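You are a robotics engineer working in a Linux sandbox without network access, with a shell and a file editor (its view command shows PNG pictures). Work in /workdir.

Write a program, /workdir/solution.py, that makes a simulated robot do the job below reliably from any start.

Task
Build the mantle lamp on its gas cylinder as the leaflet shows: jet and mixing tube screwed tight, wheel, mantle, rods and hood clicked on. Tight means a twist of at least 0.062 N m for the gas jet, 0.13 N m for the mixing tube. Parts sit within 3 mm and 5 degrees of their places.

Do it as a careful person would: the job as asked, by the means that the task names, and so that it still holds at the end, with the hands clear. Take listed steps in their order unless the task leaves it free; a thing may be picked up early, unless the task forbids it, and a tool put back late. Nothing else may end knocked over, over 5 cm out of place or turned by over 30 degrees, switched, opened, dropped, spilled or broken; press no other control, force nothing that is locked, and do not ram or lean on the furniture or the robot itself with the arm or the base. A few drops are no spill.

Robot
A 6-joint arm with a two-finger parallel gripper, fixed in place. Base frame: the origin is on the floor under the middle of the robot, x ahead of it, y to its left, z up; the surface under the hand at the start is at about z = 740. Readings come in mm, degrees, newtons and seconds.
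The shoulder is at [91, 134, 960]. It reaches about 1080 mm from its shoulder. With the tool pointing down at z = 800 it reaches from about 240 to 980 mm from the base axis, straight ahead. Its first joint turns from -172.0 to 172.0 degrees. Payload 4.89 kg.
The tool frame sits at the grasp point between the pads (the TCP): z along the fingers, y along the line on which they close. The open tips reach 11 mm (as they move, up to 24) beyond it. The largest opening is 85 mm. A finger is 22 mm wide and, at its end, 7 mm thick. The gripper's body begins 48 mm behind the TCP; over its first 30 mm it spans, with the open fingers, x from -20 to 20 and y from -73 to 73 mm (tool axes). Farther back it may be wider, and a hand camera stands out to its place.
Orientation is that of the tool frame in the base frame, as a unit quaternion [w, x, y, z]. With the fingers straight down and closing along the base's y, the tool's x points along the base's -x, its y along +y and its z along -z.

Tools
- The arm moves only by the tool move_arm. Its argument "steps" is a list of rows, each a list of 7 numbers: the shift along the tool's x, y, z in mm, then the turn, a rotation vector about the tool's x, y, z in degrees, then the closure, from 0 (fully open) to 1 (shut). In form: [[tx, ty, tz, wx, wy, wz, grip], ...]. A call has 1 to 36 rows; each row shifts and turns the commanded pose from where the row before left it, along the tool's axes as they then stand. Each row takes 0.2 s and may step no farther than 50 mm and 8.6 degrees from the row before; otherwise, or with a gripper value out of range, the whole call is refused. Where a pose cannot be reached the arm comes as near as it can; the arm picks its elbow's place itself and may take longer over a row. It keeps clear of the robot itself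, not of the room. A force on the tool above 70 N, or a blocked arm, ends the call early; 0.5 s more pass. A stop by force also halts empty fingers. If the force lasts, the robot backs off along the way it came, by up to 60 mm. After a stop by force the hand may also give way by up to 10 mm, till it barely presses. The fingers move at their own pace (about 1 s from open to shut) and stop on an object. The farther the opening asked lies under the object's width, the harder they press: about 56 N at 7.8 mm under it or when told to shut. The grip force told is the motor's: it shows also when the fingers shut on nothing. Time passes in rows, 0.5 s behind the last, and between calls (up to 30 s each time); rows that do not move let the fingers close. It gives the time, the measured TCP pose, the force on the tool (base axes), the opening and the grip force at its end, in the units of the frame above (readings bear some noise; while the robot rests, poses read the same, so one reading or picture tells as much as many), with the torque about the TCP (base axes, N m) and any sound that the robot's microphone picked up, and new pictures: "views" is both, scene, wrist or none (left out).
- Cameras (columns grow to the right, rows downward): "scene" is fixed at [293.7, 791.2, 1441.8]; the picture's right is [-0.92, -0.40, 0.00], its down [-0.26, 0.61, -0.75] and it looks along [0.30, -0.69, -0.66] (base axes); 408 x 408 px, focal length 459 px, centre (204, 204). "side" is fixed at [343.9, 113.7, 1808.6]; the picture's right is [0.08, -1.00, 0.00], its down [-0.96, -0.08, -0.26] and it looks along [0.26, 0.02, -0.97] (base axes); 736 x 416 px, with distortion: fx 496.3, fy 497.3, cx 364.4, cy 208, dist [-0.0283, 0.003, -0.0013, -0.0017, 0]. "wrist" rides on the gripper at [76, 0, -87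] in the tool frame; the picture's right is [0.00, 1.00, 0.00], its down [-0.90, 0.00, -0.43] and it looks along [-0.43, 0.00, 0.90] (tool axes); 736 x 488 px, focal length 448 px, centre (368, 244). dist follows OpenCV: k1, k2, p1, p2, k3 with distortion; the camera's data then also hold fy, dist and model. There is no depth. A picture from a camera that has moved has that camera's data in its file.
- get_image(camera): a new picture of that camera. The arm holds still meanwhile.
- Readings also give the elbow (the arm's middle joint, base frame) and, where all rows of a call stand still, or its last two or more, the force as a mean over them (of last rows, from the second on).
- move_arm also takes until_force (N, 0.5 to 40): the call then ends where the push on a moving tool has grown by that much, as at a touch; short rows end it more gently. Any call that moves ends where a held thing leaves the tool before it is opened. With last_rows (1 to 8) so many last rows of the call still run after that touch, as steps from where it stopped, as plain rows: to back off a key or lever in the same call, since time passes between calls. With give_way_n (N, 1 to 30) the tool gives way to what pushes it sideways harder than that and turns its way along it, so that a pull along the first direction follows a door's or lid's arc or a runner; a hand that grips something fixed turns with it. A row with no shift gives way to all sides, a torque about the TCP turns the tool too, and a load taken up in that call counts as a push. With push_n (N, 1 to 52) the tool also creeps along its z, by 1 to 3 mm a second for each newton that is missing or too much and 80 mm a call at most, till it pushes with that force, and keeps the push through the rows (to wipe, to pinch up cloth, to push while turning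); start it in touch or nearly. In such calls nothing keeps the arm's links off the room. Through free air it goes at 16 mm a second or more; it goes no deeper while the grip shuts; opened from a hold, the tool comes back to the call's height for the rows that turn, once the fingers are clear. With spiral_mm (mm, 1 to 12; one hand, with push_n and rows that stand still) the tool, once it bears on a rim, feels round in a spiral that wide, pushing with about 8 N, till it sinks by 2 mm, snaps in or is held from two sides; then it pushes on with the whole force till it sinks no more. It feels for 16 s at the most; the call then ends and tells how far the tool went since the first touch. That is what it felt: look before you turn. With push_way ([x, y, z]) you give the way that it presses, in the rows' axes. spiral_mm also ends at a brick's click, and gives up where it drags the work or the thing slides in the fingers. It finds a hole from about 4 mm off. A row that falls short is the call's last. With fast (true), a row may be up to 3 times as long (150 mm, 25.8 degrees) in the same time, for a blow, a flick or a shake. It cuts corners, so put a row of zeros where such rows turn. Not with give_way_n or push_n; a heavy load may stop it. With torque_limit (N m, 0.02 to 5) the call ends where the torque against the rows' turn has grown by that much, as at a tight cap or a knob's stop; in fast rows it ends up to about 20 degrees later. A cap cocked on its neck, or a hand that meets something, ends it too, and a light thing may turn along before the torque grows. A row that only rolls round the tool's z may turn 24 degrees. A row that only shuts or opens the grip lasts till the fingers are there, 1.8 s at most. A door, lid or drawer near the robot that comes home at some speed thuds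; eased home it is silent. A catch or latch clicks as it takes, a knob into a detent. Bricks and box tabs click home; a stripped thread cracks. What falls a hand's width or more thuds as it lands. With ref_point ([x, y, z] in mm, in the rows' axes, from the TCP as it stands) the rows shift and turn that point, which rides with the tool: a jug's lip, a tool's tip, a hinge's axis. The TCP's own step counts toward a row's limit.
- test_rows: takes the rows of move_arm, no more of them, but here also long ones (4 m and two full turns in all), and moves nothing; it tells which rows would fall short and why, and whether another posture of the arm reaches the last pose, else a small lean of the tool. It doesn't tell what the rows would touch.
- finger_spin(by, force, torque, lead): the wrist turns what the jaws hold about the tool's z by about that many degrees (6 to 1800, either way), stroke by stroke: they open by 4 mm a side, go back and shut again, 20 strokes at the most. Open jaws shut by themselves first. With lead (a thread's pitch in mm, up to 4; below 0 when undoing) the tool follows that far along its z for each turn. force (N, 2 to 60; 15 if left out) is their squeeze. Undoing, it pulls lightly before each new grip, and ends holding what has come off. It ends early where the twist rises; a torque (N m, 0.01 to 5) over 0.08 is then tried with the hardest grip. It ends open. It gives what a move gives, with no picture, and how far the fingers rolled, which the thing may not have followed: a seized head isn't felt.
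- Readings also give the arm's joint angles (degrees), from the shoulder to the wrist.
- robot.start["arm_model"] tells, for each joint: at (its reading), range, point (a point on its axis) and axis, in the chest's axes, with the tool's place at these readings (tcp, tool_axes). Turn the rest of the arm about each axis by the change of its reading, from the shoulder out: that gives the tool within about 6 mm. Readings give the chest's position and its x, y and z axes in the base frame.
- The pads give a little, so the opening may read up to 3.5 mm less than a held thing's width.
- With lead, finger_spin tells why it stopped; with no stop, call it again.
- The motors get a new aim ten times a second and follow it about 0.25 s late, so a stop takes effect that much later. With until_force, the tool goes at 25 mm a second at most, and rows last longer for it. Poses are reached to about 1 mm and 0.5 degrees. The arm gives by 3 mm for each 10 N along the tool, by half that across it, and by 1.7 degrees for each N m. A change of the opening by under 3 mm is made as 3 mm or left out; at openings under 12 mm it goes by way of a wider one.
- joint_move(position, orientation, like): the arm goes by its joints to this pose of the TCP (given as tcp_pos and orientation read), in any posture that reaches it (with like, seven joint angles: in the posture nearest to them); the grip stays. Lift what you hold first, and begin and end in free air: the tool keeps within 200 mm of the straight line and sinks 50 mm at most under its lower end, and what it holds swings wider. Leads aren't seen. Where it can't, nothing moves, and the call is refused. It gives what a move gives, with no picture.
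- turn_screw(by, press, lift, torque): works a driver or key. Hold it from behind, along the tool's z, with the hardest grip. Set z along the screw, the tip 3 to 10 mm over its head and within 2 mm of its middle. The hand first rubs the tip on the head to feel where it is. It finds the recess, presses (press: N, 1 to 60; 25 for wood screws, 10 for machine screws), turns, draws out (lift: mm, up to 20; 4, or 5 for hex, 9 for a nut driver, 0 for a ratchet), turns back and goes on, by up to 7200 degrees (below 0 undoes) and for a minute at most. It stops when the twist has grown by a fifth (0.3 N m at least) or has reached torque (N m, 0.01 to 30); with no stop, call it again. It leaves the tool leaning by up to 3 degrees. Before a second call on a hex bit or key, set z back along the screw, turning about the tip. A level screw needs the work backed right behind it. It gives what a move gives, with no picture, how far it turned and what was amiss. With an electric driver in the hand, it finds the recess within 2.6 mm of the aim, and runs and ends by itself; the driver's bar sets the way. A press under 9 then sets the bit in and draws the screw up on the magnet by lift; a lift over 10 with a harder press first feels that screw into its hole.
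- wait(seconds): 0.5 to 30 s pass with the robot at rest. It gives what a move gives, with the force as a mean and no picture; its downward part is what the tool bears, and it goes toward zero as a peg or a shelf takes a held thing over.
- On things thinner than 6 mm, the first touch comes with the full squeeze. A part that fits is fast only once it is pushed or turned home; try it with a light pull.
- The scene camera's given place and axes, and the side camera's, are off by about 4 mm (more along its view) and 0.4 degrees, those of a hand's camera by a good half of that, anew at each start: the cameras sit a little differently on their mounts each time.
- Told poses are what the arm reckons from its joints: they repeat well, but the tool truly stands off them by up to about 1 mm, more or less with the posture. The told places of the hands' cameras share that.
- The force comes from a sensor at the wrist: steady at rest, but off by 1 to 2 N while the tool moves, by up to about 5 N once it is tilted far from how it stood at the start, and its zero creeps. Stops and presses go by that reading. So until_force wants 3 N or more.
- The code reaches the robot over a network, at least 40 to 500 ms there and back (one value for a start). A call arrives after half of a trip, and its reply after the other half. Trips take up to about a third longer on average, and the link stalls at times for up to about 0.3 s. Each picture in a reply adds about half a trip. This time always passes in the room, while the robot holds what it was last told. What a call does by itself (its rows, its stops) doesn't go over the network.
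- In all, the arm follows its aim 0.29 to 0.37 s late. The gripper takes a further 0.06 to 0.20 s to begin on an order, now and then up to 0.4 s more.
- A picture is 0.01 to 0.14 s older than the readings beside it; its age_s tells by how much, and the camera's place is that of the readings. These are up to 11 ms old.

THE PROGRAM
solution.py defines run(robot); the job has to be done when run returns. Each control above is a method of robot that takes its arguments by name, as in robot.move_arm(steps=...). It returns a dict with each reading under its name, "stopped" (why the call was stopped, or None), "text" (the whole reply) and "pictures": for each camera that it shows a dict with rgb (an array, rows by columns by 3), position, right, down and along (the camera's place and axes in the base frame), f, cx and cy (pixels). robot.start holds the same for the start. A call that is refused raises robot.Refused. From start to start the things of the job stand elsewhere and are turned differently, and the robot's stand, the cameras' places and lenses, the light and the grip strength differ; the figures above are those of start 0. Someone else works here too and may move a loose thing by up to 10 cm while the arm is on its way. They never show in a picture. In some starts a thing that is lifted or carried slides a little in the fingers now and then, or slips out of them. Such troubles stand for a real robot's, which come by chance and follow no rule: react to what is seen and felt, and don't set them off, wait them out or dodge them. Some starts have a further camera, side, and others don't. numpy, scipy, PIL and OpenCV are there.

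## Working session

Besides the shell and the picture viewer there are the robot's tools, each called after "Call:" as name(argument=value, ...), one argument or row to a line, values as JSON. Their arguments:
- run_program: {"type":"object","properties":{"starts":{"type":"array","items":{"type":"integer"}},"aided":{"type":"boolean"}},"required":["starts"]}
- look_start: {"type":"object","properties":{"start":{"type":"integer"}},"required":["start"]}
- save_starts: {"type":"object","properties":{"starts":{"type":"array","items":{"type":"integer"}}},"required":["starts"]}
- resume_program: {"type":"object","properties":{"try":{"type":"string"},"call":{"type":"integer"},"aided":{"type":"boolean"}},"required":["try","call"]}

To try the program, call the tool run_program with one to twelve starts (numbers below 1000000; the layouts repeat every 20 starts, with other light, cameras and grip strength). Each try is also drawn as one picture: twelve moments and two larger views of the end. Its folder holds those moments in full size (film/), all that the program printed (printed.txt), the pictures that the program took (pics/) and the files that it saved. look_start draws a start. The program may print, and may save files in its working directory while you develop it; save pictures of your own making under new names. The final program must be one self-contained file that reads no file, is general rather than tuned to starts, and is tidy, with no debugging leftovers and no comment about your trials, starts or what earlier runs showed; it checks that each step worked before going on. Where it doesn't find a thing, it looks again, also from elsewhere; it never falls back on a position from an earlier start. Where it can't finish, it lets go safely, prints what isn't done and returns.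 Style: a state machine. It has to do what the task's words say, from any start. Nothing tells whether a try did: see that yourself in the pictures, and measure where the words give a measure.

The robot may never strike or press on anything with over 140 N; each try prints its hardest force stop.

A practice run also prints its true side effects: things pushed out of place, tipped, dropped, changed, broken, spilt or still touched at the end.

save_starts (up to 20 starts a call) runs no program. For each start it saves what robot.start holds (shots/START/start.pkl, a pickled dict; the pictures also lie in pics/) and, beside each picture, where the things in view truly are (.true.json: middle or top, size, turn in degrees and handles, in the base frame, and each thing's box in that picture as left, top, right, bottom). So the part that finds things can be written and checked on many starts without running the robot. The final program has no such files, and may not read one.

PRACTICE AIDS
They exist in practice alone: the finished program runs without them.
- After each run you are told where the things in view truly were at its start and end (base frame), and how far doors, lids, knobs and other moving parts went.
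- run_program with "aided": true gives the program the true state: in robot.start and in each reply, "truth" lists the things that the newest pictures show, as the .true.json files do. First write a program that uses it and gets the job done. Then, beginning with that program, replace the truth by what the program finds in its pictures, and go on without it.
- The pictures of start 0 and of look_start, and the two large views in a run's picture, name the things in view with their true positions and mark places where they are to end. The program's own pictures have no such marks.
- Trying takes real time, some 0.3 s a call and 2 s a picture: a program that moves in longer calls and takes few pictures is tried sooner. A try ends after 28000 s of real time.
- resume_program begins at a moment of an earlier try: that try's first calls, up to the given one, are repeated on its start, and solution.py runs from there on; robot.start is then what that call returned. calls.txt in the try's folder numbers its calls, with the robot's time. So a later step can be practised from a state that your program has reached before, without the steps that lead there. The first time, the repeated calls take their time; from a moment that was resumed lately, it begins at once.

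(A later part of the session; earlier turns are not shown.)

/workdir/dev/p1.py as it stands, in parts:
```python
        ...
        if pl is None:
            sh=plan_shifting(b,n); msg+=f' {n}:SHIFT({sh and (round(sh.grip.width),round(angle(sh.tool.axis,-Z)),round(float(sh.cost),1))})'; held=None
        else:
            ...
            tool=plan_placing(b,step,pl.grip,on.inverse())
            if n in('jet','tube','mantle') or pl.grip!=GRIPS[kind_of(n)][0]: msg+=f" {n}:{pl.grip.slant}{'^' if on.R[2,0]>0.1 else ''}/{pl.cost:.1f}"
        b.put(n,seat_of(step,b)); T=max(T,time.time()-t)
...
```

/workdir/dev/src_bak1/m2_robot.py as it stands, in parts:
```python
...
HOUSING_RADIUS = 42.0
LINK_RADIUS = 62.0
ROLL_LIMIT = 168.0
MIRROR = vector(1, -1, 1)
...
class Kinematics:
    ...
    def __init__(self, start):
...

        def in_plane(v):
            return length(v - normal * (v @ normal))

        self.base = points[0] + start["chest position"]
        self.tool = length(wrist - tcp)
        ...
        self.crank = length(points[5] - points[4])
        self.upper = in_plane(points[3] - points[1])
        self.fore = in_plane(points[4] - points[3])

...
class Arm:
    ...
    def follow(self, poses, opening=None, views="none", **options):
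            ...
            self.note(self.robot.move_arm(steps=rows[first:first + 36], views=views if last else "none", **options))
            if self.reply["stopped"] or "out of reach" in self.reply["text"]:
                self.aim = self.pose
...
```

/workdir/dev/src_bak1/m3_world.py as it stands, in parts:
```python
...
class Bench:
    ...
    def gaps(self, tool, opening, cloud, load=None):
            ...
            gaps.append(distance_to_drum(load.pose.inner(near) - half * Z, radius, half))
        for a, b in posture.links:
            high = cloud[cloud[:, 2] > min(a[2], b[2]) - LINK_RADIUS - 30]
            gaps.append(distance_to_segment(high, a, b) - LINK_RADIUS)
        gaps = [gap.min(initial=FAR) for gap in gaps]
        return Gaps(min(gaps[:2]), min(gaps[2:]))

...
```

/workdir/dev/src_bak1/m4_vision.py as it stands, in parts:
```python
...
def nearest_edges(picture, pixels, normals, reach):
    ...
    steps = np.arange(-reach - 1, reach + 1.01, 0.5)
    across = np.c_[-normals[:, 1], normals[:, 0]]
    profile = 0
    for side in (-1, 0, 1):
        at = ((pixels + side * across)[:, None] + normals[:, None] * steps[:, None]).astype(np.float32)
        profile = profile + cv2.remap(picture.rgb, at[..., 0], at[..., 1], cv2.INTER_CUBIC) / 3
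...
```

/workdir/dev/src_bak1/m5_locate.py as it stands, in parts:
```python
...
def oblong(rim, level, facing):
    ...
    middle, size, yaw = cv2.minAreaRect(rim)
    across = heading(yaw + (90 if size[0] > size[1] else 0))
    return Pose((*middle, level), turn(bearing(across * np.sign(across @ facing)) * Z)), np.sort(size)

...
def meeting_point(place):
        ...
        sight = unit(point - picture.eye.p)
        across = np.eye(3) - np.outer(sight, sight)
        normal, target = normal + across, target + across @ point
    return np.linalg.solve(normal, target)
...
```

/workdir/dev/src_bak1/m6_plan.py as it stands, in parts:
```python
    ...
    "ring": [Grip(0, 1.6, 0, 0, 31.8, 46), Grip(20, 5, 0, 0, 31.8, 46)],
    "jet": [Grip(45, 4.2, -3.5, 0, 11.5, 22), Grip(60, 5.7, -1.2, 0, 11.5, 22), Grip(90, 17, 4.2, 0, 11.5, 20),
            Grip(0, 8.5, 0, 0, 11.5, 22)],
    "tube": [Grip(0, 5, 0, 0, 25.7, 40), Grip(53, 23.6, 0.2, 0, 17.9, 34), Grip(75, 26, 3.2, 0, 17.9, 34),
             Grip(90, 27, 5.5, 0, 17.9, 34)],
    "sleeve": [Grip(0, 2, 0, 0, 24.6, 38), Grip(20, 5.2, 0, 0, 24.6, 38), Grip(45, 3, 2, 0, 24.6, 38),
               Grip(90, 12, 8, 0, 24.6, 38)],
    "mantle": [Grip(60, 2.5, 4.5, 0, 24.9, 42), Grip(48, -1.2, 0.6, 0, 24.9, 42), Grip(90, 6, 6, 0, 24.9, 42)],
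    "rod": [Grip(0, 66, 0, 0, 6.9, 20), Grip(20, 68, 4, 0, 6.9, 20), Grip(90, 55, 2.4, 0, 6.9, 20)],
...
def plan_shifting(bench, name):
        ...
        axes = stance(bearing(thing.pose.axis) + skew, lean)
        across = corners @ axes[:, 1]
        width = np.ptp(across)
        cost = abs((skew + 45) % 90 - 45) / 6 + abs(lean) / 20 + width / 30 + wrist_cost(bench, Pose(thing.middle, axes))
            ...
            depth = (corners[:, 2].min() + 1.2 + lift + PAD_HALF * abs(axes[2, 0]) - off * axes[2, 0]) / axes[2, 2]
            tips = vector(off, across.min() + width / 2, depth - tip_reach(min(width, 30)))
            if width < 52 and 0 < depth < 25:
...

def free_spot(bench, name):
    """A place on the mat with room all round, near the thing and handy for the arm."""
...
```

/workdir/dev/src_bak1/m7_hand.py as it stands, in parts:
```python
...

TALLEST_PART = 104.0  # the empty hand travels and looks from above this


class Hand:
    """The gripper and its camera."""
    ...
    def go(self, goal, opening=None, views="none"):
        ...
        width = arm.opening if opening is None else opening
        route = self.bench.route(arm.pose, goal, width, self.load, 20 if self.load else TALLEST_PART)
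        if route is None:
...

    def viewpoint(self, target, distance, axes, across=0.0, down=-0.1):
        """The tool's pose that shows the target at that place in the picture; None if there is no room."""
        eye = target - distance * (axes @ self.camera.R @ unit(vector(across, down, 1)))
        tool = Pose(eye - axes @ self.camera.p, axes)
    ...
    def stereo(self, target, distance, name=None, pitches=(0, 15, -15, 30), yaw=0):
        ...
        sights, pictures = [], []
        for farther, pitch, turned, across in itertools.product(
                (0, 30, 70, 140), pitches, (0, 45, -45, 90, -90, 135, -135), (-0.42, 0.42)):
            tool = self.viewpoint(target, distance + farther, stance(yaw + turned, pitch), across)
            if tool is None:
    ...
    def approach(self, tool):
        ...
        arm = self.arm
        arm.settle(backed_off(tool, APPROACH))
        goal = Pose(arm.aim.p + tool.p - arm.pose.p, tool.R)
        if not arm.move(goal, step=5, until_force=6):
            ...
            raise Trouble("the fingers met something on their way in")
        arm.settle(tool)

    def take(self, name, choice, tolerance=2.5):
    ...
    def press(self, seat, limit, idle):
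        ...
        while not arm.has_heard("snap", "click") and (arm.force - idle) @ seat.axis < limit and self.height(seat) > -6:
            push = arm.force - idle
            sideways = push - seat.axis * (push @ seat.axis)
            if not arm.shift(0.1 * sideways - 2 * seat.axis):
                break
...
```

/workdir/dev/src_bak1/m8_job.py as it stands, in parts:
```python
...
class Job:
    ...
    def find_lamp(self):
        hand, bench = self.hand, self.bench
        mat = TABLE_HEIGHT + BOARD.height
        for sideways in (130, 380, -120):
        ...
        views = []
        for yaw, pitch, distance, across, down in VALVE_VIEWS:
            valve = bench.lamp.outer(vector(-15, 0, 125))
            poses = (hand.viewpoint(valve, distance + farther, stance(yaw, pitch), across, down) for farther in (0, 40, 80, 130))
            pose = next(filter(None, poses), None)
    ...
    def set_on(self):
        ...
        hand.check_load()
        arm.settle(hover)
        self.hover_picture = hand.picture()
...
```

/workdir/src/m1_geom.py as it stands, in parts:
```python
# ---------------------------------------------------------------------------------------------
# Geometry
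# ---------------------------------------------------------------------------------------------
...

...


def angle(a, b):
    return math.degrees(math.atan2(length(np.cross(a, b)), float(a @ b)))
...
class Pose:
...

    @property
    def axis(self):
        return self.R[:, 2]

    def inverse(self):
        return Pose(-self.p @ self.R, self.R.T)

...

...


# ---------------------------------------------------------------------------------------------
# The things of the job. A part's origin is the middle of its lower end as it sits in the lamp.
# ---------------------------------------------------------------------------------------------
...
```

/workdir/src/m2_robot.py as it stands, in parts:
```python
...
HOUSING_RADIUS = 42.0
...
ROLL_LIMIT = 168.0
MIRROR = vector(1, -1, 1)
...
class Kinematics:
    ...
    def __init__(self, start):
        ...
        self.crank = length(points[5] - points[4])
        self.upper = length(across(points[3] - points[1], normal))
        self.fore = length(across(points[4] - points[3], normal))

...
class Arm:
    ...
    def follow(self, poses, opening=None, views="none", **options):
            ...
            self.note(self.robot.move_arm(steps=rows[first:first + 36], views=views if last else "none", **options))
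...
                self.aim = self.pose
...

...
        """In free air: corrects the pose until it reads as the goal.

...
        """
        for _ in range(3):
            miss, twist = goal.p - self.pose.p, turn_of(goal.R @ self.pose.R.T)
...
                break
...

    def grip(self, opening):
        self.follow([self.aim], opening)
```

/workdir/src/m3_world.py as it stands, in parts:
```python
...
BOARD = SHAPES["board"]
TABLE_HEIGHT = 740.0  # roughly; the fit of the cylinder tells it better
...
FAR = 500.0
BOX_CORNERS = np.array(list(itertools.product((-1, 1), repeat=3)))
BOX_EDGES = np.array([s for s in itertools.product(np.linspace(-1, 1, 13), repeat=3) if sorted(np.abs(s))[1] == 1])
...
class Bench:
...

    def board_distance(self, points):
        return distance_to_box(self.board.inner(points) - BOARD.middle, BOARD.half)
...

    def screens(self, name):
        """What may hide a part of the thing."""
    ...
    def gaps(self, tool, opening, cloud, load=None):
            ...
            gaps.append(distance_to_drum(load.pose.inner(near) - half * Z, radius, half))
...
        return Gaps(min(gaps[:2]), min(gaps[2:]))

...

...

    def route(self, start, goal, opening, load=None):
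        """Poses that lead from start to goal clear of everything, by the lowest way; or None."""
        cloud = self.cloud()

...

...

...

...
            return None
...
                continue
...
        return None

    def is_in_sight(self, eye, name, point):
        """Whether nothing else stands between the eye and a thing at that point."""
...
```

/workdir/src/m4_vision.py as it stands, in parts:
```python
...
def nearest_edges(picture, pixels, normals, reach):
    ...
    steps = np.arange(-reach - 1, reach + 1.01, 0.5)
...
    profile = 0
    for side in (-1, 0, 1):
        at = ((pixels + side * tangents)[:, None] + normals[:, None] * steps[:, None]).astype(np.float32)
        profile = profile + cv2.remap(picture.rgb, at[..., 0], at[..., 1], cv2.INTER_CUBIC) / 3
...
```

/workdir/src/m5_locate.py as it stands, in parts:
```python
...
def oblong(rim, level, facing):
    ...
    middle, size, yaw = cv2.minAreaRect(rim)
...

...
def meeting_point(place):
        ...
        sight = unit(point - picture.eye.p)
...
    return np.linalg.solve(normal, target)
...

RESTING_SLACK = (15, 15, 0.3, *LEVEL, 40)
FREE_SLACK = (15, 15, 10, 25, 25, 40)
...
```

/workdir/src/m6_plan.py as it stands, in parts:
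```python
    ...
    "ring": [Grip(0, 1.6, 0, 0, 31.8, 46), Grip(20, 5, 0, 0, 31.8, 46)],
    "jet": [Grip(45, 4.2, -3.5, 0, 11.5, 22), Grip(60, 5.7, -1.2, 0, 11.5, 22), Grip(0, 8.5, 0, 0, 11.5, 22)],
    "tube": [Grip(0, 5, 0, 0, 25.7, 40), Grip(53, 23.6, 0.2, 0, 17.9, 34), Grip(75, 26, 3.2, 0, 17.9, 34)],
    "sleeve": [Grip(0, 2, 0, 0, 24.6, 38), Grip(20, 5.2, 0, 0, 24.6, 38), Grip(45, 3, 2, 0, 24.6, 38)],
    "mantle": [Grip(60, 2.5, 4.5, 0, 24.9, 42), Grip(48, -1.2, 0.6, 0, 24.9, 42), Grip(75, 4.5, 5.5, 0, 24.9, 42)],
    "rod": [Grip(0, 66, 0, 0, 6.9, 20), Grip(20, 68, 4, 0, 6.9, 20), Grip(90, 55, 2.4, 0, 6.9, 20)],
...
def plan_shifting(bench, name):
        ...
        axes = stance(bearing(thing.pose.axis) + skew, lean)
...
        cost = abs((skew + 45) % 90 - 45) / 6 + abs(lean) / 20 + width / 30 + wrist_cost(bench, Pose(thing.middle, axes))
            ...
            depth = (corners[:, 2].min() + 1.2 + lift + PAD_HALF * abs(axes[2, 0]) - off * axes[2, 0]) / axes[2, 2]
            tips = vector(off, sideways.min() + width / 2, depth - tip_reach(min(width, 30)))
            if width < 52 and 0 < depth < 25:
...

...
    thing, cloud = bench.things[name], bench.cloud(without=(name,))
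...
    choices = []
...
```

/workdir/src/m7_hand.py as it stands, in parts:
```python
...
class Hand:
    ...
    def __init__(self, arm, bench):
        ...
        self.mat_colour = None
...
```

Call:
resume_program(
  try="018_start14",
  call=139,
  aided=true,
)

```text
start 14: the program ran to its end; ended at 354 s after 33 calls; force stops 0; side effects: ml jet is still touched; picture: runs/021_start14/film.png
truly, at the start (base frame, mm): lamp dish middle [718.0, 316.0, 758.0], turned -113.0 degrees; spacer ring middle [595.0, 160.0, 756.0], turned -90.0 degrees; air sleeve middle [530.0, -132.0, 757.0], turned 98.0 degrees; lamp glass middle [745.0, -45.0, 799.0], turned -90.0 degrees; valve wheel middle [589.0, 230.0, 765.0], turned -90.0 degrees; gas jet middle [521.0, -185.0, 756.0], turned 136.0 degrees; mixing tube middle [625.0, 106.0, 763.0], turned 139.0 degrees; lamp mantle middle [589.0, -185.0, 764.0], turned -118.0 degrees; guard rod middle [615.0, 420.0, 799.0], turned -90.0 degrees; guard rod middle [615.0, 380.0, 799.0], turned -90.0 degrees; guard rod middle [615.0, 340.0, 799.0], turned -90.0 degrees; guard rod middle [615.0, 300.0, 799.0], turned -90.0 degrees; lamp hood middle [742.0, -206.0, 771.0], turned -128.0 degrees
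truly, at the end (base frame, mm): lamp dish middle [740.0, 120.0, 880.0], turned -180.0 degrees; spacer ring middle [741.0, 120.0, 885.0], turned -97.0 degrees; air sleeve middle [530.0, -132.0, 757.0], turned 98.0 degrees; lamp glass middle [745.0, -45.0, 799.0], turned -90.0 degrees; valve wheel middle [659.0, 120.0, 861.0], turned -90.0 degrees; gas jet middle [740.0, 120.0, 905.0], turned -40.0 degrees; mixing tube middle [625.0, 106.0, 763.0], turned 139.0 degrees; lamp mantle middle [589.0, -185.0, 764.0], turned -118.0 degrees; guard rod middle [615.0, 420.0, 799.0], turned -90.0 degrees; guard rod middle [615.0, 380.0, 799.0], turned -90.0 degrees; guard rod middle [615.0, 340.0, 799.0], turned -90.0 degrees; guard rod middle [615.0, 300.0, 799.0], turned -90.0 degrees; lamp hood middle [742.0, -206.0, 771.0], turned -128.0 degrees; gas cylinder middle [739.0, 120.0, 826.0], turned -90.0 degrees; mantle lamp board middle [685.0, 120.0, 758.0], turned -90.0 degrees; mantle lamp leaflet middle [1020.0, -7.0, 873.0], turned -84.0 degrees
seat [740.1 119.5 892.7] [740.6 119.5 929. ] [-0.01, 0.02, 0.04] ([740.0, 120.0, 906.0], 105.0, 0)
None ['chest axes: [[1.0, 0.0, 0.0], [0.0, 1.0, 0.0], [0.0, 0.0, 1.0]]', 'fingers rolled: 120.0', 'strokes: 3'] [740.3 119.2 928.5] 16.8 ([740.0, 120.0, 906.0], -1.0, 0)
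None ['chest axes: [[1.0, 0.0, 0.0], [0.0, 1.0, 0.0], [0.0, 0.0, 1.0]]', 'fingers rolled: 120.0', 'strokes: 2'] [740.5 119.4 928.4] 16.0 ([740.0, 120.0, 905.0], -120.0, 0)
None ['chest axes: [[1.0, 0.0, 0.0], [0.0, 1.0, 0.0], [0.0, 0.0, 1.0]]', 'fingers rolled: 120.0', 'strokes: 2'] [740.8 120.  928.2] 16.0 ([740.0, 120.0, 905.0], 119.0, 0)
None ['chest axes: [[1.0, 0.0, 0.0], [0.0, 1.0, 0.0], [0.0, 0.0, 1.0]]', 'fingers rolled: 120.0', 'strokes: 2'] [740.4 119.6 927.9] 16.0 ([740.0, 120.0, 905.0], 0.0, 0)
10.1 [0.  0.4 0.4] [-0.04, -0.01, 0.03]
10.1 [-0.1  0.3 -0.2] [-0.07, -0.05, 0.06] ([740.0, 120.0, 905.0], -5.0, 0)
10.1 [ 0.1 -0.1 -0.3] [-0.01, -0.01, 0.05] ([740.0, 120.0, 905.0], -10.0, 0)
10.1 [-0.1 -0.1  0.3] [0.0, -0.04, 0.05] ([740.0, 120.0, 905.0], -15.0, 0)
10.1 [-0.5  0.2  0.3] [0.03, -0.1, 0.05] ([740.0, 120.0, 905.0], -20.0, 0)
10.1 [-0.2 -0.1  0.1] [-0.03, -0.07, 0.03] ([740.0, 120.0, 905.0], -25.0, 0)
10.1 [-0.3 -0.2  0.2] [-0.01, -0.07, 0.05] ([740.0, 120.0, 905.0], -30.0, 0)
10.1 [-0.9  0.3  0.2] [-0.06, -0.18, 0.06] ([740.0, 120.0, 905.0], -35.0, 0)
10.1 [-0.1  0.2  0.3] [-0.05, -0.08, 0.06] ([740.0, 120.0, 905.0], -40.0, 0)
t 354.3 calls 172 left 10
```

```bash
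cd /workdir; cp -r src dev/src_bak1; python - <<'E'
import re
def sub(f,a,b,n=1):
    s=open(f).read(); assert s.count(a)>=1,(f,a); open(f,'w').write(s.replace(a,b,n))
# ---- robot
f='src/m2_robot.py'
sub(f,"LINK_RADIUS = 62.0\n","LINK_RADII = (58.0, 62.0, 76.0, 76.0)  # from the wrist to the forearm\n")
s=open(f).read(); i=s.index('    def settle('); j=s.index('    def grip(')
s=s[:i]+'''    def settle(self, goal, way, within=0.35):
        """In free air: corrects the pose until it reads as the goal.

        The arm ignores very small orders, so each correction comes with a short stroke back and
        forth along the way in which the tool goes on, where a miss matters the least.
        """
        for _ in range(3):
            miss, twist = goal.p - self.pose.p, turn_of(goal.R @ self.pose.R.T)
            if max(length(across(miss, way)), abs(miss @ way) / 2, length(twist)) < within:
                break
            aim = Pose(self.aim.p + 0.85 * miss, turn(0.85 * twist) @ self.aim.R)
            self.follow([aim.shifted(-4 * way)] * 2 + [aim.shifted(-2 * way), aim])

'''+s[j:]
s=s.replace('''            if self.reply["stopped"] or "out of reach" in self.reply["text"]:''','''            if self.reply["stopped"] or any(words in self.reply["text"] for words in ("out of reach", "leant on")):''')
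open(f,'w').write(s)
sub('src/m1_geom.py','def angle(a, b):','''def across(v, direction):
    """The part of v that is square to a unit direction."""
    return v - direction * (v @ direction)


def angle(a, b):''')
sub(f,'''        def in_plane(v):
            return length(v - normal * (v @ normal))

''','')
sub(f,'in_plane(points[3] - points[1])','length(across(points[3] - points[1], normal))')
sub(f,'in_plane(points[4] - points[3])','length(across(points[4] - points[3], normal))')
# ---- world
f='src/m3_world.py'
sub(f,'FAR = 500.0\n','''TABLE_HEIGHT = 740.0  # roughly; the fit of the cylinder tells it better
TALLEST_PART = 104.0  # the hand and its load travel above this
FAR = 500.0
''')
sub(f,'''    def board_distance(''','''    @property
    def level(self):
        """The height of the mat."""
        return self.lamp.p[2] if self.things else TABLE_HEIGHT + BOARD.height

    def board_distance(''')
sub(f,'''        for a, b in posture.links:
            high = cloud[cloud[:, 2] > min(a[2], b[2]) - LINK_RADIUS - 30]
            gaps.append(distance_to_segment(high, a, b) - LINK_RADIUS)
        gaps = [gap.min(initial=FAR) for gap in gaps]
''','''        for (a, b), radius in zip(posture.links, LINK_RADII):
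            underside = min(a[2], b[2]) - radius
            gaps.append(distance_to_segment(cloud[cloud[:, 2] > underside - 30], a, b) - radius)
            gaps.append(underside - self.level - 10)
        gaps = [np.min(gap, initial=FAR) for gap in gaps]
''')
s=open(f).read(); i=s.index('    def route('); j=s.index('    def is_in_sight(')
s=s[:i]+'''    def ways_up(self, pose, height):
        """Ways from a pose up to a height: straight, or after a step back or away from the lamp."""
        steps = [0 * Z]
        if self.things:
            away = heading(bearing(pose.p - self.lamp.p))
            steps += [30 * away, -30 * pose.axis, 70 * away, -70 * pose.axis]
        return [[pose, pose.shifted(step), self.lifted(pose.shifted(step), height)] for step in steps]

    def route(self, start, goal, opening, load=None):
        """Poses that lead from start to goal clear of everything, by the lowest way; or None."""
        cloud = self.cloud()

        def gap(pose):
            return min(self.gaps(pose, opening, cloud, load))

        def is_clear(way, margin):
            return all(gap(pose) >= margin for a, b in zip(way, way[1:]) for pose in straight(a, b, 12))

        def way_up(pose, height, margin):
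            least = min(8, gap(pose) - 2)
            return next((way for way in self.ways_up(pose, height) if gap(way[-1]) >= margin and is_clear(way, least)), None)

        if gap(goal) < 0:
            return None
        for margin, height in itertools.product((18, 8), self.level + np.arange(100, 460, 20)):
            if min(self.ground_gap(self.lifted(pose, height), opening, load) for pose in (start, goal)) < TALLEST_PART:
                continue
            rise, sink = way_up(start, height, margin), way_up(goal, height, margin)
            over = rise and sink and self.kinematics.glide(rise[-1], sink[-1])
            if over and is_clear(rise[-1:] + over, margin) \\
                    and min(self.ground_gap(pose, opening, load) for pose in over) >= TALLEST_PART - 10:
                return legs(rise) + over + over[-1:] + legs(sink[::-1])
        return None

'''+s[j:]
open(f,'w').write(s)
sub('src/m1_geom.py','''# ---------------------------------------------------------------------------------------------
# The things of the job''','''def legs(corners):
    """Poses from after the first corner to the last, with a halt at each so that none is cut."""
    return [pose for a, b in zip(corners, corners[1:]) if length(b.p - a.p) > 0.1 for pose in straight(a, b) + [b]]


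# ---------------------------------------------------------------------------------------------
# The things of the job''')
sub('src/m4_vision.py','''    across = np.c_[-normals[:, 1], normals[:, 0]]
    profile = 0
    for side in (-1, 0, 1):
        at = ((pixels + side * across)''','''    tangents = np.c_[-normals[:, 1], normals[:, 0]]
    profile = 0
    for side in (-1, 0, 1):
        at = ((pixels + side * tangents)''')
f='src/m5_locate.py'
sub(f,'''    across = heading(yaw + (90 if size[0] > size[1] else 0))
    return Pose((*middle, level), turn(bearing(across * np.sign(across @ facing)) * Z)), np.sort(size)''','''    short = heading(yaw + (90 if size[0] > size[1] else 0))
    return Pose((*middle, level), turn(bearing(short * np.sign(short @ facing)) * Z)), np.sort(size)''')
sub(f,'''        across = np.eye(3) - np.outer(sight, sight)
        normal, target = normal + across, target + across @ point''','''        square = np.eye(3) - np.outer(sight, sight)
        normal, target = normal + square, target + square @ point''')
# ---- plan
f='src/m6_plan.py'
sub(f,'''Grip(60, 5.7, -1.2, 0, 11.5, 22), Grip(90, 17, 4.2, 0, 11.5, 20),
            Grip(0, 8.5, 0, 0, 11.5, 22)],''','''Grip(60, 5.7, -1.2, 0, 11.5, 22), Grip(0, 8.5, 0, 0, 11.5, 22)],''')
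sub(f,''' Grip(75, 26, 3.2, 0, 17.9, 34),
             Grip(90, 27, 5.5, 0, 17.9, 34)],''',''' Grip(75, 26, 3.2, 0, 17.9, 34)],''')
sub(f,'''Grip(45, 3, 2, 0, 24.6, 38),
               Grip(90, 12, 8, 0, 24.6, 38)],''','''Grip(45, 3, 2, 0, 24.6, 38)],''')
sub(f,''', Grip(90, 6, 6, 0, 24.9, 42)]''',''', Grip(75, 4.5, 5.5, 0, 24.9, 42)]''')
sub(f,'''        across = corners @ axes[:, 1]
        width = np.ptp(across)''','''        sideways = corners @ axes[:, 1]
        width = np.ptp(sideways)''')
sub(f,'across.min() + width / 2','sideways.min() + width / 2')
s=open(f).read(); i=s.index('def free_spot(')
s=s[:i]+'''def plan_laying_aside(bench, name, choice):
    """The tool's pose that lays a part, taken by that choice, on a free and handy place of the mat."""
    thing, cloud = bench.things[name], bench.cloud(without=(name,))
    foot = vector(*thing.middle[:2], thing.skin[:, 2].min())
    choices = []
    for x, y in itertools.product(range(-120, 121, 20), range(-330, 331, 20)):
        place = bench.board.outer(vector(x, y, 0))
        room = np.linalg.norm(cloud[::3, :2] - place[:2], axis=1).min() - thing.radius
        if room > 15:
            cost = 0.08 * length(place - foot) + 0.1 * abs(length(place[:2]) - 620) - min(room, 80)
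            choices.append(Choice(cost / 10, choice.grip, choice.tool.shifted(place - foot)))
    way = np.linspace(0, APPROACH, 4)
    return cheapest(choices, lambda c: room_cost(bench, [backed_off(c.tool, by) for by in way], c.grip.opening, cloud, Gaps(5, 8)))
'''
open(f,'w').write(s)
# ---- hand
f='src/m7_hand.py'
sub(f,'''TALLEST_PART = 104.0  # the empty hand travels and looks from above this


''','')
sub(f,'''        self.load = None
        self.held_width = None
''','''        self.load = None
        self.held_width = None
        self.taken_at = None
''')
sub(f,"width, self.load, 20 if self.load else TALLEST_PART)","width, self.load)")
sub(f,"across=0.0, down=-0.1","right=0.0, down=-0.1"); sub(f,"vector(across, down, 1)","vector(right, down, 1)")
sub(f,"turned, across in","turned, right in"); sub(f,"pitch), across)","pitch), right)")
sub(f,"arm.settle(backed_off(tool, APPROACH))","arm.settle(backed_off(tool, APPROACH), tool.axis, within=0.6)")
sub(f,"goal = Pose(arm.aim.p + tool.p - arm.pose.p, tool.R)","goal = arm.aim.shifted(tool.p - arm.pose.p)")
sub(f,"        arm.settle(tool)\n","        arm.settle(tool, tool.axis)\n")
sub(f,"        self.reference = self.picture()\n","        self.taken_at = arm.pose\n        self.reference = self.picture()\n")
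sub(f,'''    # Setting on
''','''    def put_down(self, name, tool, opening):
        """Lowers the held part to where the tool has that pose, or until it touches, and lets go."""
        arm = self.arm
        self.go(tool.shifted(30 * Z))
        self.check_load()
        arm.settle(tool.shifted(30 * Z), -Z)
        arm.shift(-40 * Z, step=2.5, until_force=3)
        self.bench.put(name, arm.pose @ self.load.pose)
        self.release(opening)

    # Setting on
''')
sub(f,'''            push = arm.force - idle
            sideways = push - seat.axis * (push @ seat.axis)
            if not arm.shift(0.1 * sideways - 2 * seat.axis):''','''            if not arm.shift(0.1 * across(arm.force - idle, seat.axis) - 2 * seat.axis):''')
s=open(f).read(); i=s.index('    def screw(')
s=s[:i]+'''    def screw(self, torque, turns):
        """Turns what stands between the fingers by about so many turns, or until it is that tight.

        Gives the turns made, and whether a second grip could turn it no farther either.
        """
        arm = self.arm
        made, stops = 0.0, 0
        while stops < 2 and made < turns + 1.5:
            arm.note(arm.robot.finger_spin(by=720, force=15, torque=torque, lead=THREAD_PITCH))
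            arm.resume()
            rolled = abs(arm.reply["fingers rolled"]) / 360
            made += rolled
            if "rose to the torque" in str(arm.reply["stopped"]):
                stops = stops + 1 if rolled < 0.15 else 1
            elif arm.reply["stopped"] or rolled < 0.15:
                break
            else:
                stops = 0
        return made, stops == 2
'''
open(f,'w').write(s)
# ---- job
f='src/m8_job.py'
sub(f,'TABLE_HEIGHT = 740.0  # roughly; the fit of the cylinder tells it better\n','')
sub(f,'mat = TABLE_HEIGHT + BOARD.height','mat = bench.level')
sub(f,"distance, across, down in","distance, right, down in"); sub(f,"pitch), across, down)","pitch), right, down)")
sub(f,"        self.plan = None\n","        self.plan = None\n        self.turns = Counter()\n")
s=open(f).read(); i=s.index('    def shift_part('); j=s.index('    def pick(')
s=s[:i]+'''    def shift_part(self):
        hand, bench, name = self.hand, self.bench, self.step.name
        self.plan = plan_shifting(bench, name)
        aside = self.plan and plan_laying_aside(bench, name, self.plan)
        if not aside:
            raise Trouble(f"there is no room to take the {name}")
        hand.take(name, self.plan, tolerance=9)
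        hand.put_down(name, aside.tool, self.plan.grip.opening + 6)
        return State.FIND_PART

'''+s[j:]
s=s.replace("arm.settle(hover)","arm.settle(hover, -seat.axis)")
i=s.index('    def tighten('); j=s.index('    def check(')
s=s[:i]+'''    def tighten(self):
        hand, bench, step = self.hand, self.bench, self.step
        seat, needed = seat_of(step, bench), step.thread / THREAD_PITCH
        standing = seat.shifted(THREAD_PITCH * max(0, needed - self.turns[step.name]) * Z)
        tool = standing @ tool_on_part(step.turning, 25 * self.troubles[step.name], 1)
        hand.go(backed_off(tool, APPROACH), step.turning.opening)
        hand.approach(tool)
        made, tight = hand.screw(step.torque, needed - self.turns[step.name])
        self.turns[step.name] += made
        hand.release(step.turning.opening)
        if not tight or self.turns[step.name] < needed - 0.7:
            raise Trouble(f"the {step.name} did not screw home")
        bench.put(step.name, seat)
        return State.CHECK

'''+s[j:]
i=s.index('    def recover('); j=s.index('    def give_up(')
s=s[:i]+'''    def recover(self):
        arm, hand, bench, step = self.arm, self.hand, self.bench, self.step
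        if hand.load:
            seat = seat_of(step, bench)
            if length(seat.inner(arm.pose.outer(hand.load.pose.p))[:2]) < 15:
                arm.shift(seat.axis * max(0, step.travel + HOVER - hand.height(seat)), step=5)
                hand.check_load()
            hand.put_down(step.name, hand.taken_at, self.plan.grip.opening)
        elif step.name in self.turns:
            return State.TIGHTEN
        return State.FIND_PART if "rack" in bench.things else State.FIND_LAMP

'''+s[j:]
open(f,'w').write(s)
E
python dev/build.py; timeout 560 python dev/p1.py
```

```text
1646 lines
0  ring:20/2.6 jet:SHIFT((10, 0, 1.6)) tube:53/3.0 mantle:60/2.0 1.0
1  ring:20/4.1 jet:60^/5.2 tube:0/0.6 mantle:60^/2.3 rod 0:20/1.8 1.1
2  jet:SHIFT((20, 0, 2.2)) tube:SHIFT((26, 0, 4.3)) sleeve:20^/1.7 mantle:60/2.0 1.0
3  jet:45/2.8 tube:0/0.6 mantle:75^/6.7 1.0
4  jet:SHIFT((20, 0, 4.3)) tube:SHIFT((26, 40, 4.4)) mantle:SHIFT((44, 20, 2.5)) 1.1
5  ring:20/2.5 jet:SHIFT((16, 0, 9.6)) tube:SHIFT((35, 40, 7.0)) mantle:60/2.1 2.0
6  dish:12/1.6 jet:45/3.8 tube:53^/3.1 mantle:60^/2.3 0.8
7  jet:SHIFT((10, 0, 1.9)) tube:53^/2.8 mantle:60/2.0 0.9
8  jet:45^/4.4 tube:SHIFT((26, 40, 2.9)) mantle:60^/2.4 0.8
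9  jet:SHIFT((10, 0, 4.3)) tube:53^/3.6 mantle:60^/2.2 0.8
10  jet:SHIFT((14, 0, 7.8)) tube:SHIFT((26, 0, 1.7)) mantle:60^/2.0 1.0
11  ring:20/2.6 jet:45/3.1 tube:SHIFT((46, 20, 2.6)) mantle:60/2.1 0.8
12  jet:SHIFT((10, 0, 1.9)) tube:75^/5.1 mantle:60/3.4 0.8
13  jet:SHIFT((20, 0, 6.0)) tube:75^/4.6 mantle:60/2.2 1.2
14  jet:60/6.7 tube:53^/2.8 mantle:60/2.0 0.9
15  jet:SHIFT((20, 0, 6.4)) tube:SHIFT((26, 0, 1.8)) mantle:75/4.8 0.8
16  ring:20/3.7 jet:45^/2.8 tube:SHIFT((26, 0, 1.0)) mantle:60^/2.2 1.0
17  ring:20/3.8 jet:SHIFT((20, 0, 2.8)) tube:SHIFT((46, 0, 2.1)) mantle:SHIFT((45, 0, 1.6)) 0.9
18  jet:SHIFT((10, 0, 2.1)) tube:SHIFT((46, 0, 2.5)) sleeve:SHIFT((25, 0, 3.2)) mantle:60^/2.1 0.9
19  ring:20/2.7 jet:SHIFT((10, 0, 2.7)) tube:0/0.0 mantle:48/4.5 0.9
```

```bash
cd /workdir; python - <<'E'
def sub(f,a,b,n=1):
    s=open(f).read(); assert s.count(a)>=1,(f,a); open(f,'w').write(s.replace(a,b,n))
f='src/m6_plan.py'
s=open(f).read(); i=s.index('def plan_laying_aside(')
s=s[:i]+'''def plan_laying_aside(bench, step, choice):
    """The tool's pose that lays a part, taken by that choice, on a free place where it can be picked."""
    thing, cloud = bench.things[step.name], bench.cloud(without=(step.name,))
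    foot = vector(*thing.middle[:2], thing.skin[:, 2].min())
    held = choice.tool.inverse() @ thing.pose
    choices = []
    for x, y in itertools.product(range(-120, 121, 40), range(-320, 321, 40)):
        place = bench.board.outer(vector(x, y, 0))
        room = np.linalg.norm(cloud[::3, :2] - place[:2], axis=1).min() - thing.radius
        for yaw in (0, 90, -90, 180) if room > 15 else ():
            tool = choice.tool.turned(turn(yaw * Z), foot).shifted(place - foot)
            cost = 0.08 * length(place - foot) + 0.1 * abs(length(place[:2]) - 620) - min(room, 80) + abs(yaw) / 30
            choices.append(Choice(cost / 10 + wrist_cost(bench, tool), choice.grip, tool))

    def surcharge(aside):
        way = [backed_off(aside.tool, by) for by in np.linspace(0, APPROACH, 4)]
        cost = room_cost(bench, way, aside.grip.opening, cloud, Gaps(5, 8))
        picking = cost < math.inf and plan_picking(bench.supposing(step.name, aside.tool @ held), step)
        return cost + max(0, picking.cost - 4) if picking else math.inf

    return cheapest(sorted(choices, key=lambda aside: aside.cost)[:60], surcharge)
'''
open(f,'w').write(s)
sub('src/m3_world.py','    def screens(self','''    def supposing(self, name, pose):
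        """A copy of the bench with one thing elsewhere."""
        other = Bench(self.kinematics)
        other.board, other.things = self.board, dict(self.things)
        other.put(name, pose)
        return other

    def screens(self''')
sub('src/m8_job.py','plan_laying_aside(bench, name, self.plan)','plan_laying_aside(bench, self.step, self.plan)')
s=open('dev/p1.py').read()
s=s.replace("; held=None","; al=sh and plan_laying_aside(b,step,sh)\n            if al: p2=plan_picking(b.supposing(n,al.tool@sh.tool.inverse()@b.things[n].pose),step); msg+=f'>{length(al.tool.p-sh.tool.p):.0f}mm/{length(turn_of(al.tool.R@sh.tool.R.T)):.0f}/{p2.grip.slant}/{p2.cost:.1f}'\n            else: msg+='>NONE'")
s=s.replace("if n in('jet','tube','mantle') or pl.grip!=GRIPS[kind_of(n)][0]","if pl.cost>4")
open('dev/p1.py','w').write(s)
E
timeout 570 python dev/p1.py; python dev/build.py
```

```text
0  jet:SHIFT((10, 0, 1.6))>85mm/0/60/4.4 4.4
1  ring:20/4.1 jet:60^/5.2 1.0
2  jet:SHIFT((20, 0, 2.2))>125mm/90/45/2.8 tube:SHIFT((26, 0, 4.3))>169mm/0/53/3.3 3.3
3  mantle:75^/6.7 0.9
4  jet:SHIFT((20, 0, 4.3))>96mm/0/45/2.8 tube:SHIFT((26, 40, 4.4))>283mm/90/53/4.5 mantle:SHIFT((44, 20, 2.5))>99mm/0/60/2.1 2.8
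5  jet:SHIFT((16, 0, 9.6))>121mm/0/45/5.1 tube:SHIFT((35, 40, 7.0))>233mm/90/75/5.1 6.3
6  0.9
7  jet:SHIFT((10, 0, 1.9))>341mm/0/45/2.8 3.9
8  jet:45^/4.4 tube:SHIFT((26, 40, 2.9))>92mm/90/53/2.9 1.3
9  jet:SHIFT((10, 0, 4.3))>157mm/90/45/2.8 7.4
10  jet:SHIFT((14, 0, 7.8))>NONE tube:SHIFT((26, 0, 1.7))>164mm/0/75/5.2 45.7
11  tube:SHIFT((46, 20, 2.6))>33mm/0/53/3.2 0.9
12  jet:SHIFT((10, 0, 1.9))>191mm/0/45/3.5 tube:75^/5.1 5.8
13  jet:SHIFT((20, 0, 6.0))>248mm/0/45/2.8 tube:75^/4.6 3.1
14  jet:60/6.7 1.0
15  jet:SHIFT((20, 0, 6.4))>102mm/0/45/3.0 tube:SHIFT((26, 0, 1.8))>172mm/0/75/4.5 mantle:75/4.8 2.1
16  tube:SHIFT((26, 0, 1.0))>165mm/180/53/3.2 1.2
17  jet:SHIFT((20, 0, 2.8))>86mm/0/45/3.0 tube:SHIFT((46, 0, 2.1))>201mm/90/53/2.9 mantle:SHIFT((45, 0, 1.6))>137mm/0/60/2.1 2.0
18  jet:SHIFT((10, 0, 2.1))>101mm/90/45/2.8 tube:SHIFT((46, 0, 2.5))>176mm/90/53/2.8 sleeve:SHIFT((25, 0, 3.2))>125mm/0/20/1.8 4.9
19  jet:SHIFT((10, 0, 2.7))>390mm/0/45/3.0 mantle:48/4.5 5.7
1661 lines
```

```bash
cd /workdir; python - <<'E'
def sub(f,a,b,n=1):
    s=open(f).read(); assert s.count(a)>=1,(f,a); open(f,'w').write(s.replace(a,b,n))
f='src/m6_plan.py'
sub(f,'''        picking = cost < math.inf and plan_picking(bench.supposing(step.name, aside.tool @ held), step)
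        return cost + max(0, picking.cost - 4) if picking else math.inf
''','''        if cost == math.inf:
            return cost
        picking = plan_picking(bench.supposing(step.name, at_rest(step.name, aside.tool @ held, bench.level)), step)
        return cost + (max(0, picking.cost - 4) if picking else 6)
''')
sub(f,'[:60], surcharge','[:30], surcharge')
sub('src/m5_locate.py','RESTING_SLACK = ','''def at_rest(name, pose, ground):
    """The pose in which a thing comes to rest when it is let go."""
    tilt = min(LOOKS[name].rests, key=lambda rest: abs(rest - angle(pose.axis, Z)))
    axis = turn(bearing(pose.axis) * Z) @ turn(tilt * Y) @ Z
    return resting(SHAPES[name], pose.outer(SHAPES[name].middle), ground, swing(pose.axis, axis) @ pose.R)


RESTING_SLACK = ''')
E
timeout 570 python dev/p1.py 10 5 9; python dev/build.py
```

```text
1670 linesTraceback (most recent call last):
  File "/workdir/dev/p1.py", line 12, in <module>
    if al: p2=plan_picking(b.supposing(n,al.tool@sh.tool.inverse()@b.things[n].pose),step); msg+=f'>{length(al.tool.p-sh.tool.p):.0f}mm/{length(turn_of(al.tool.R@sh.tool.R.T)):.0f}/{p2.grip.slant}/{p2.cost:.1f}'
                                                                                                                                                                                      ^^^^^^^
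AttributeError: 'NoneType' object has no attribute 'grip'
```

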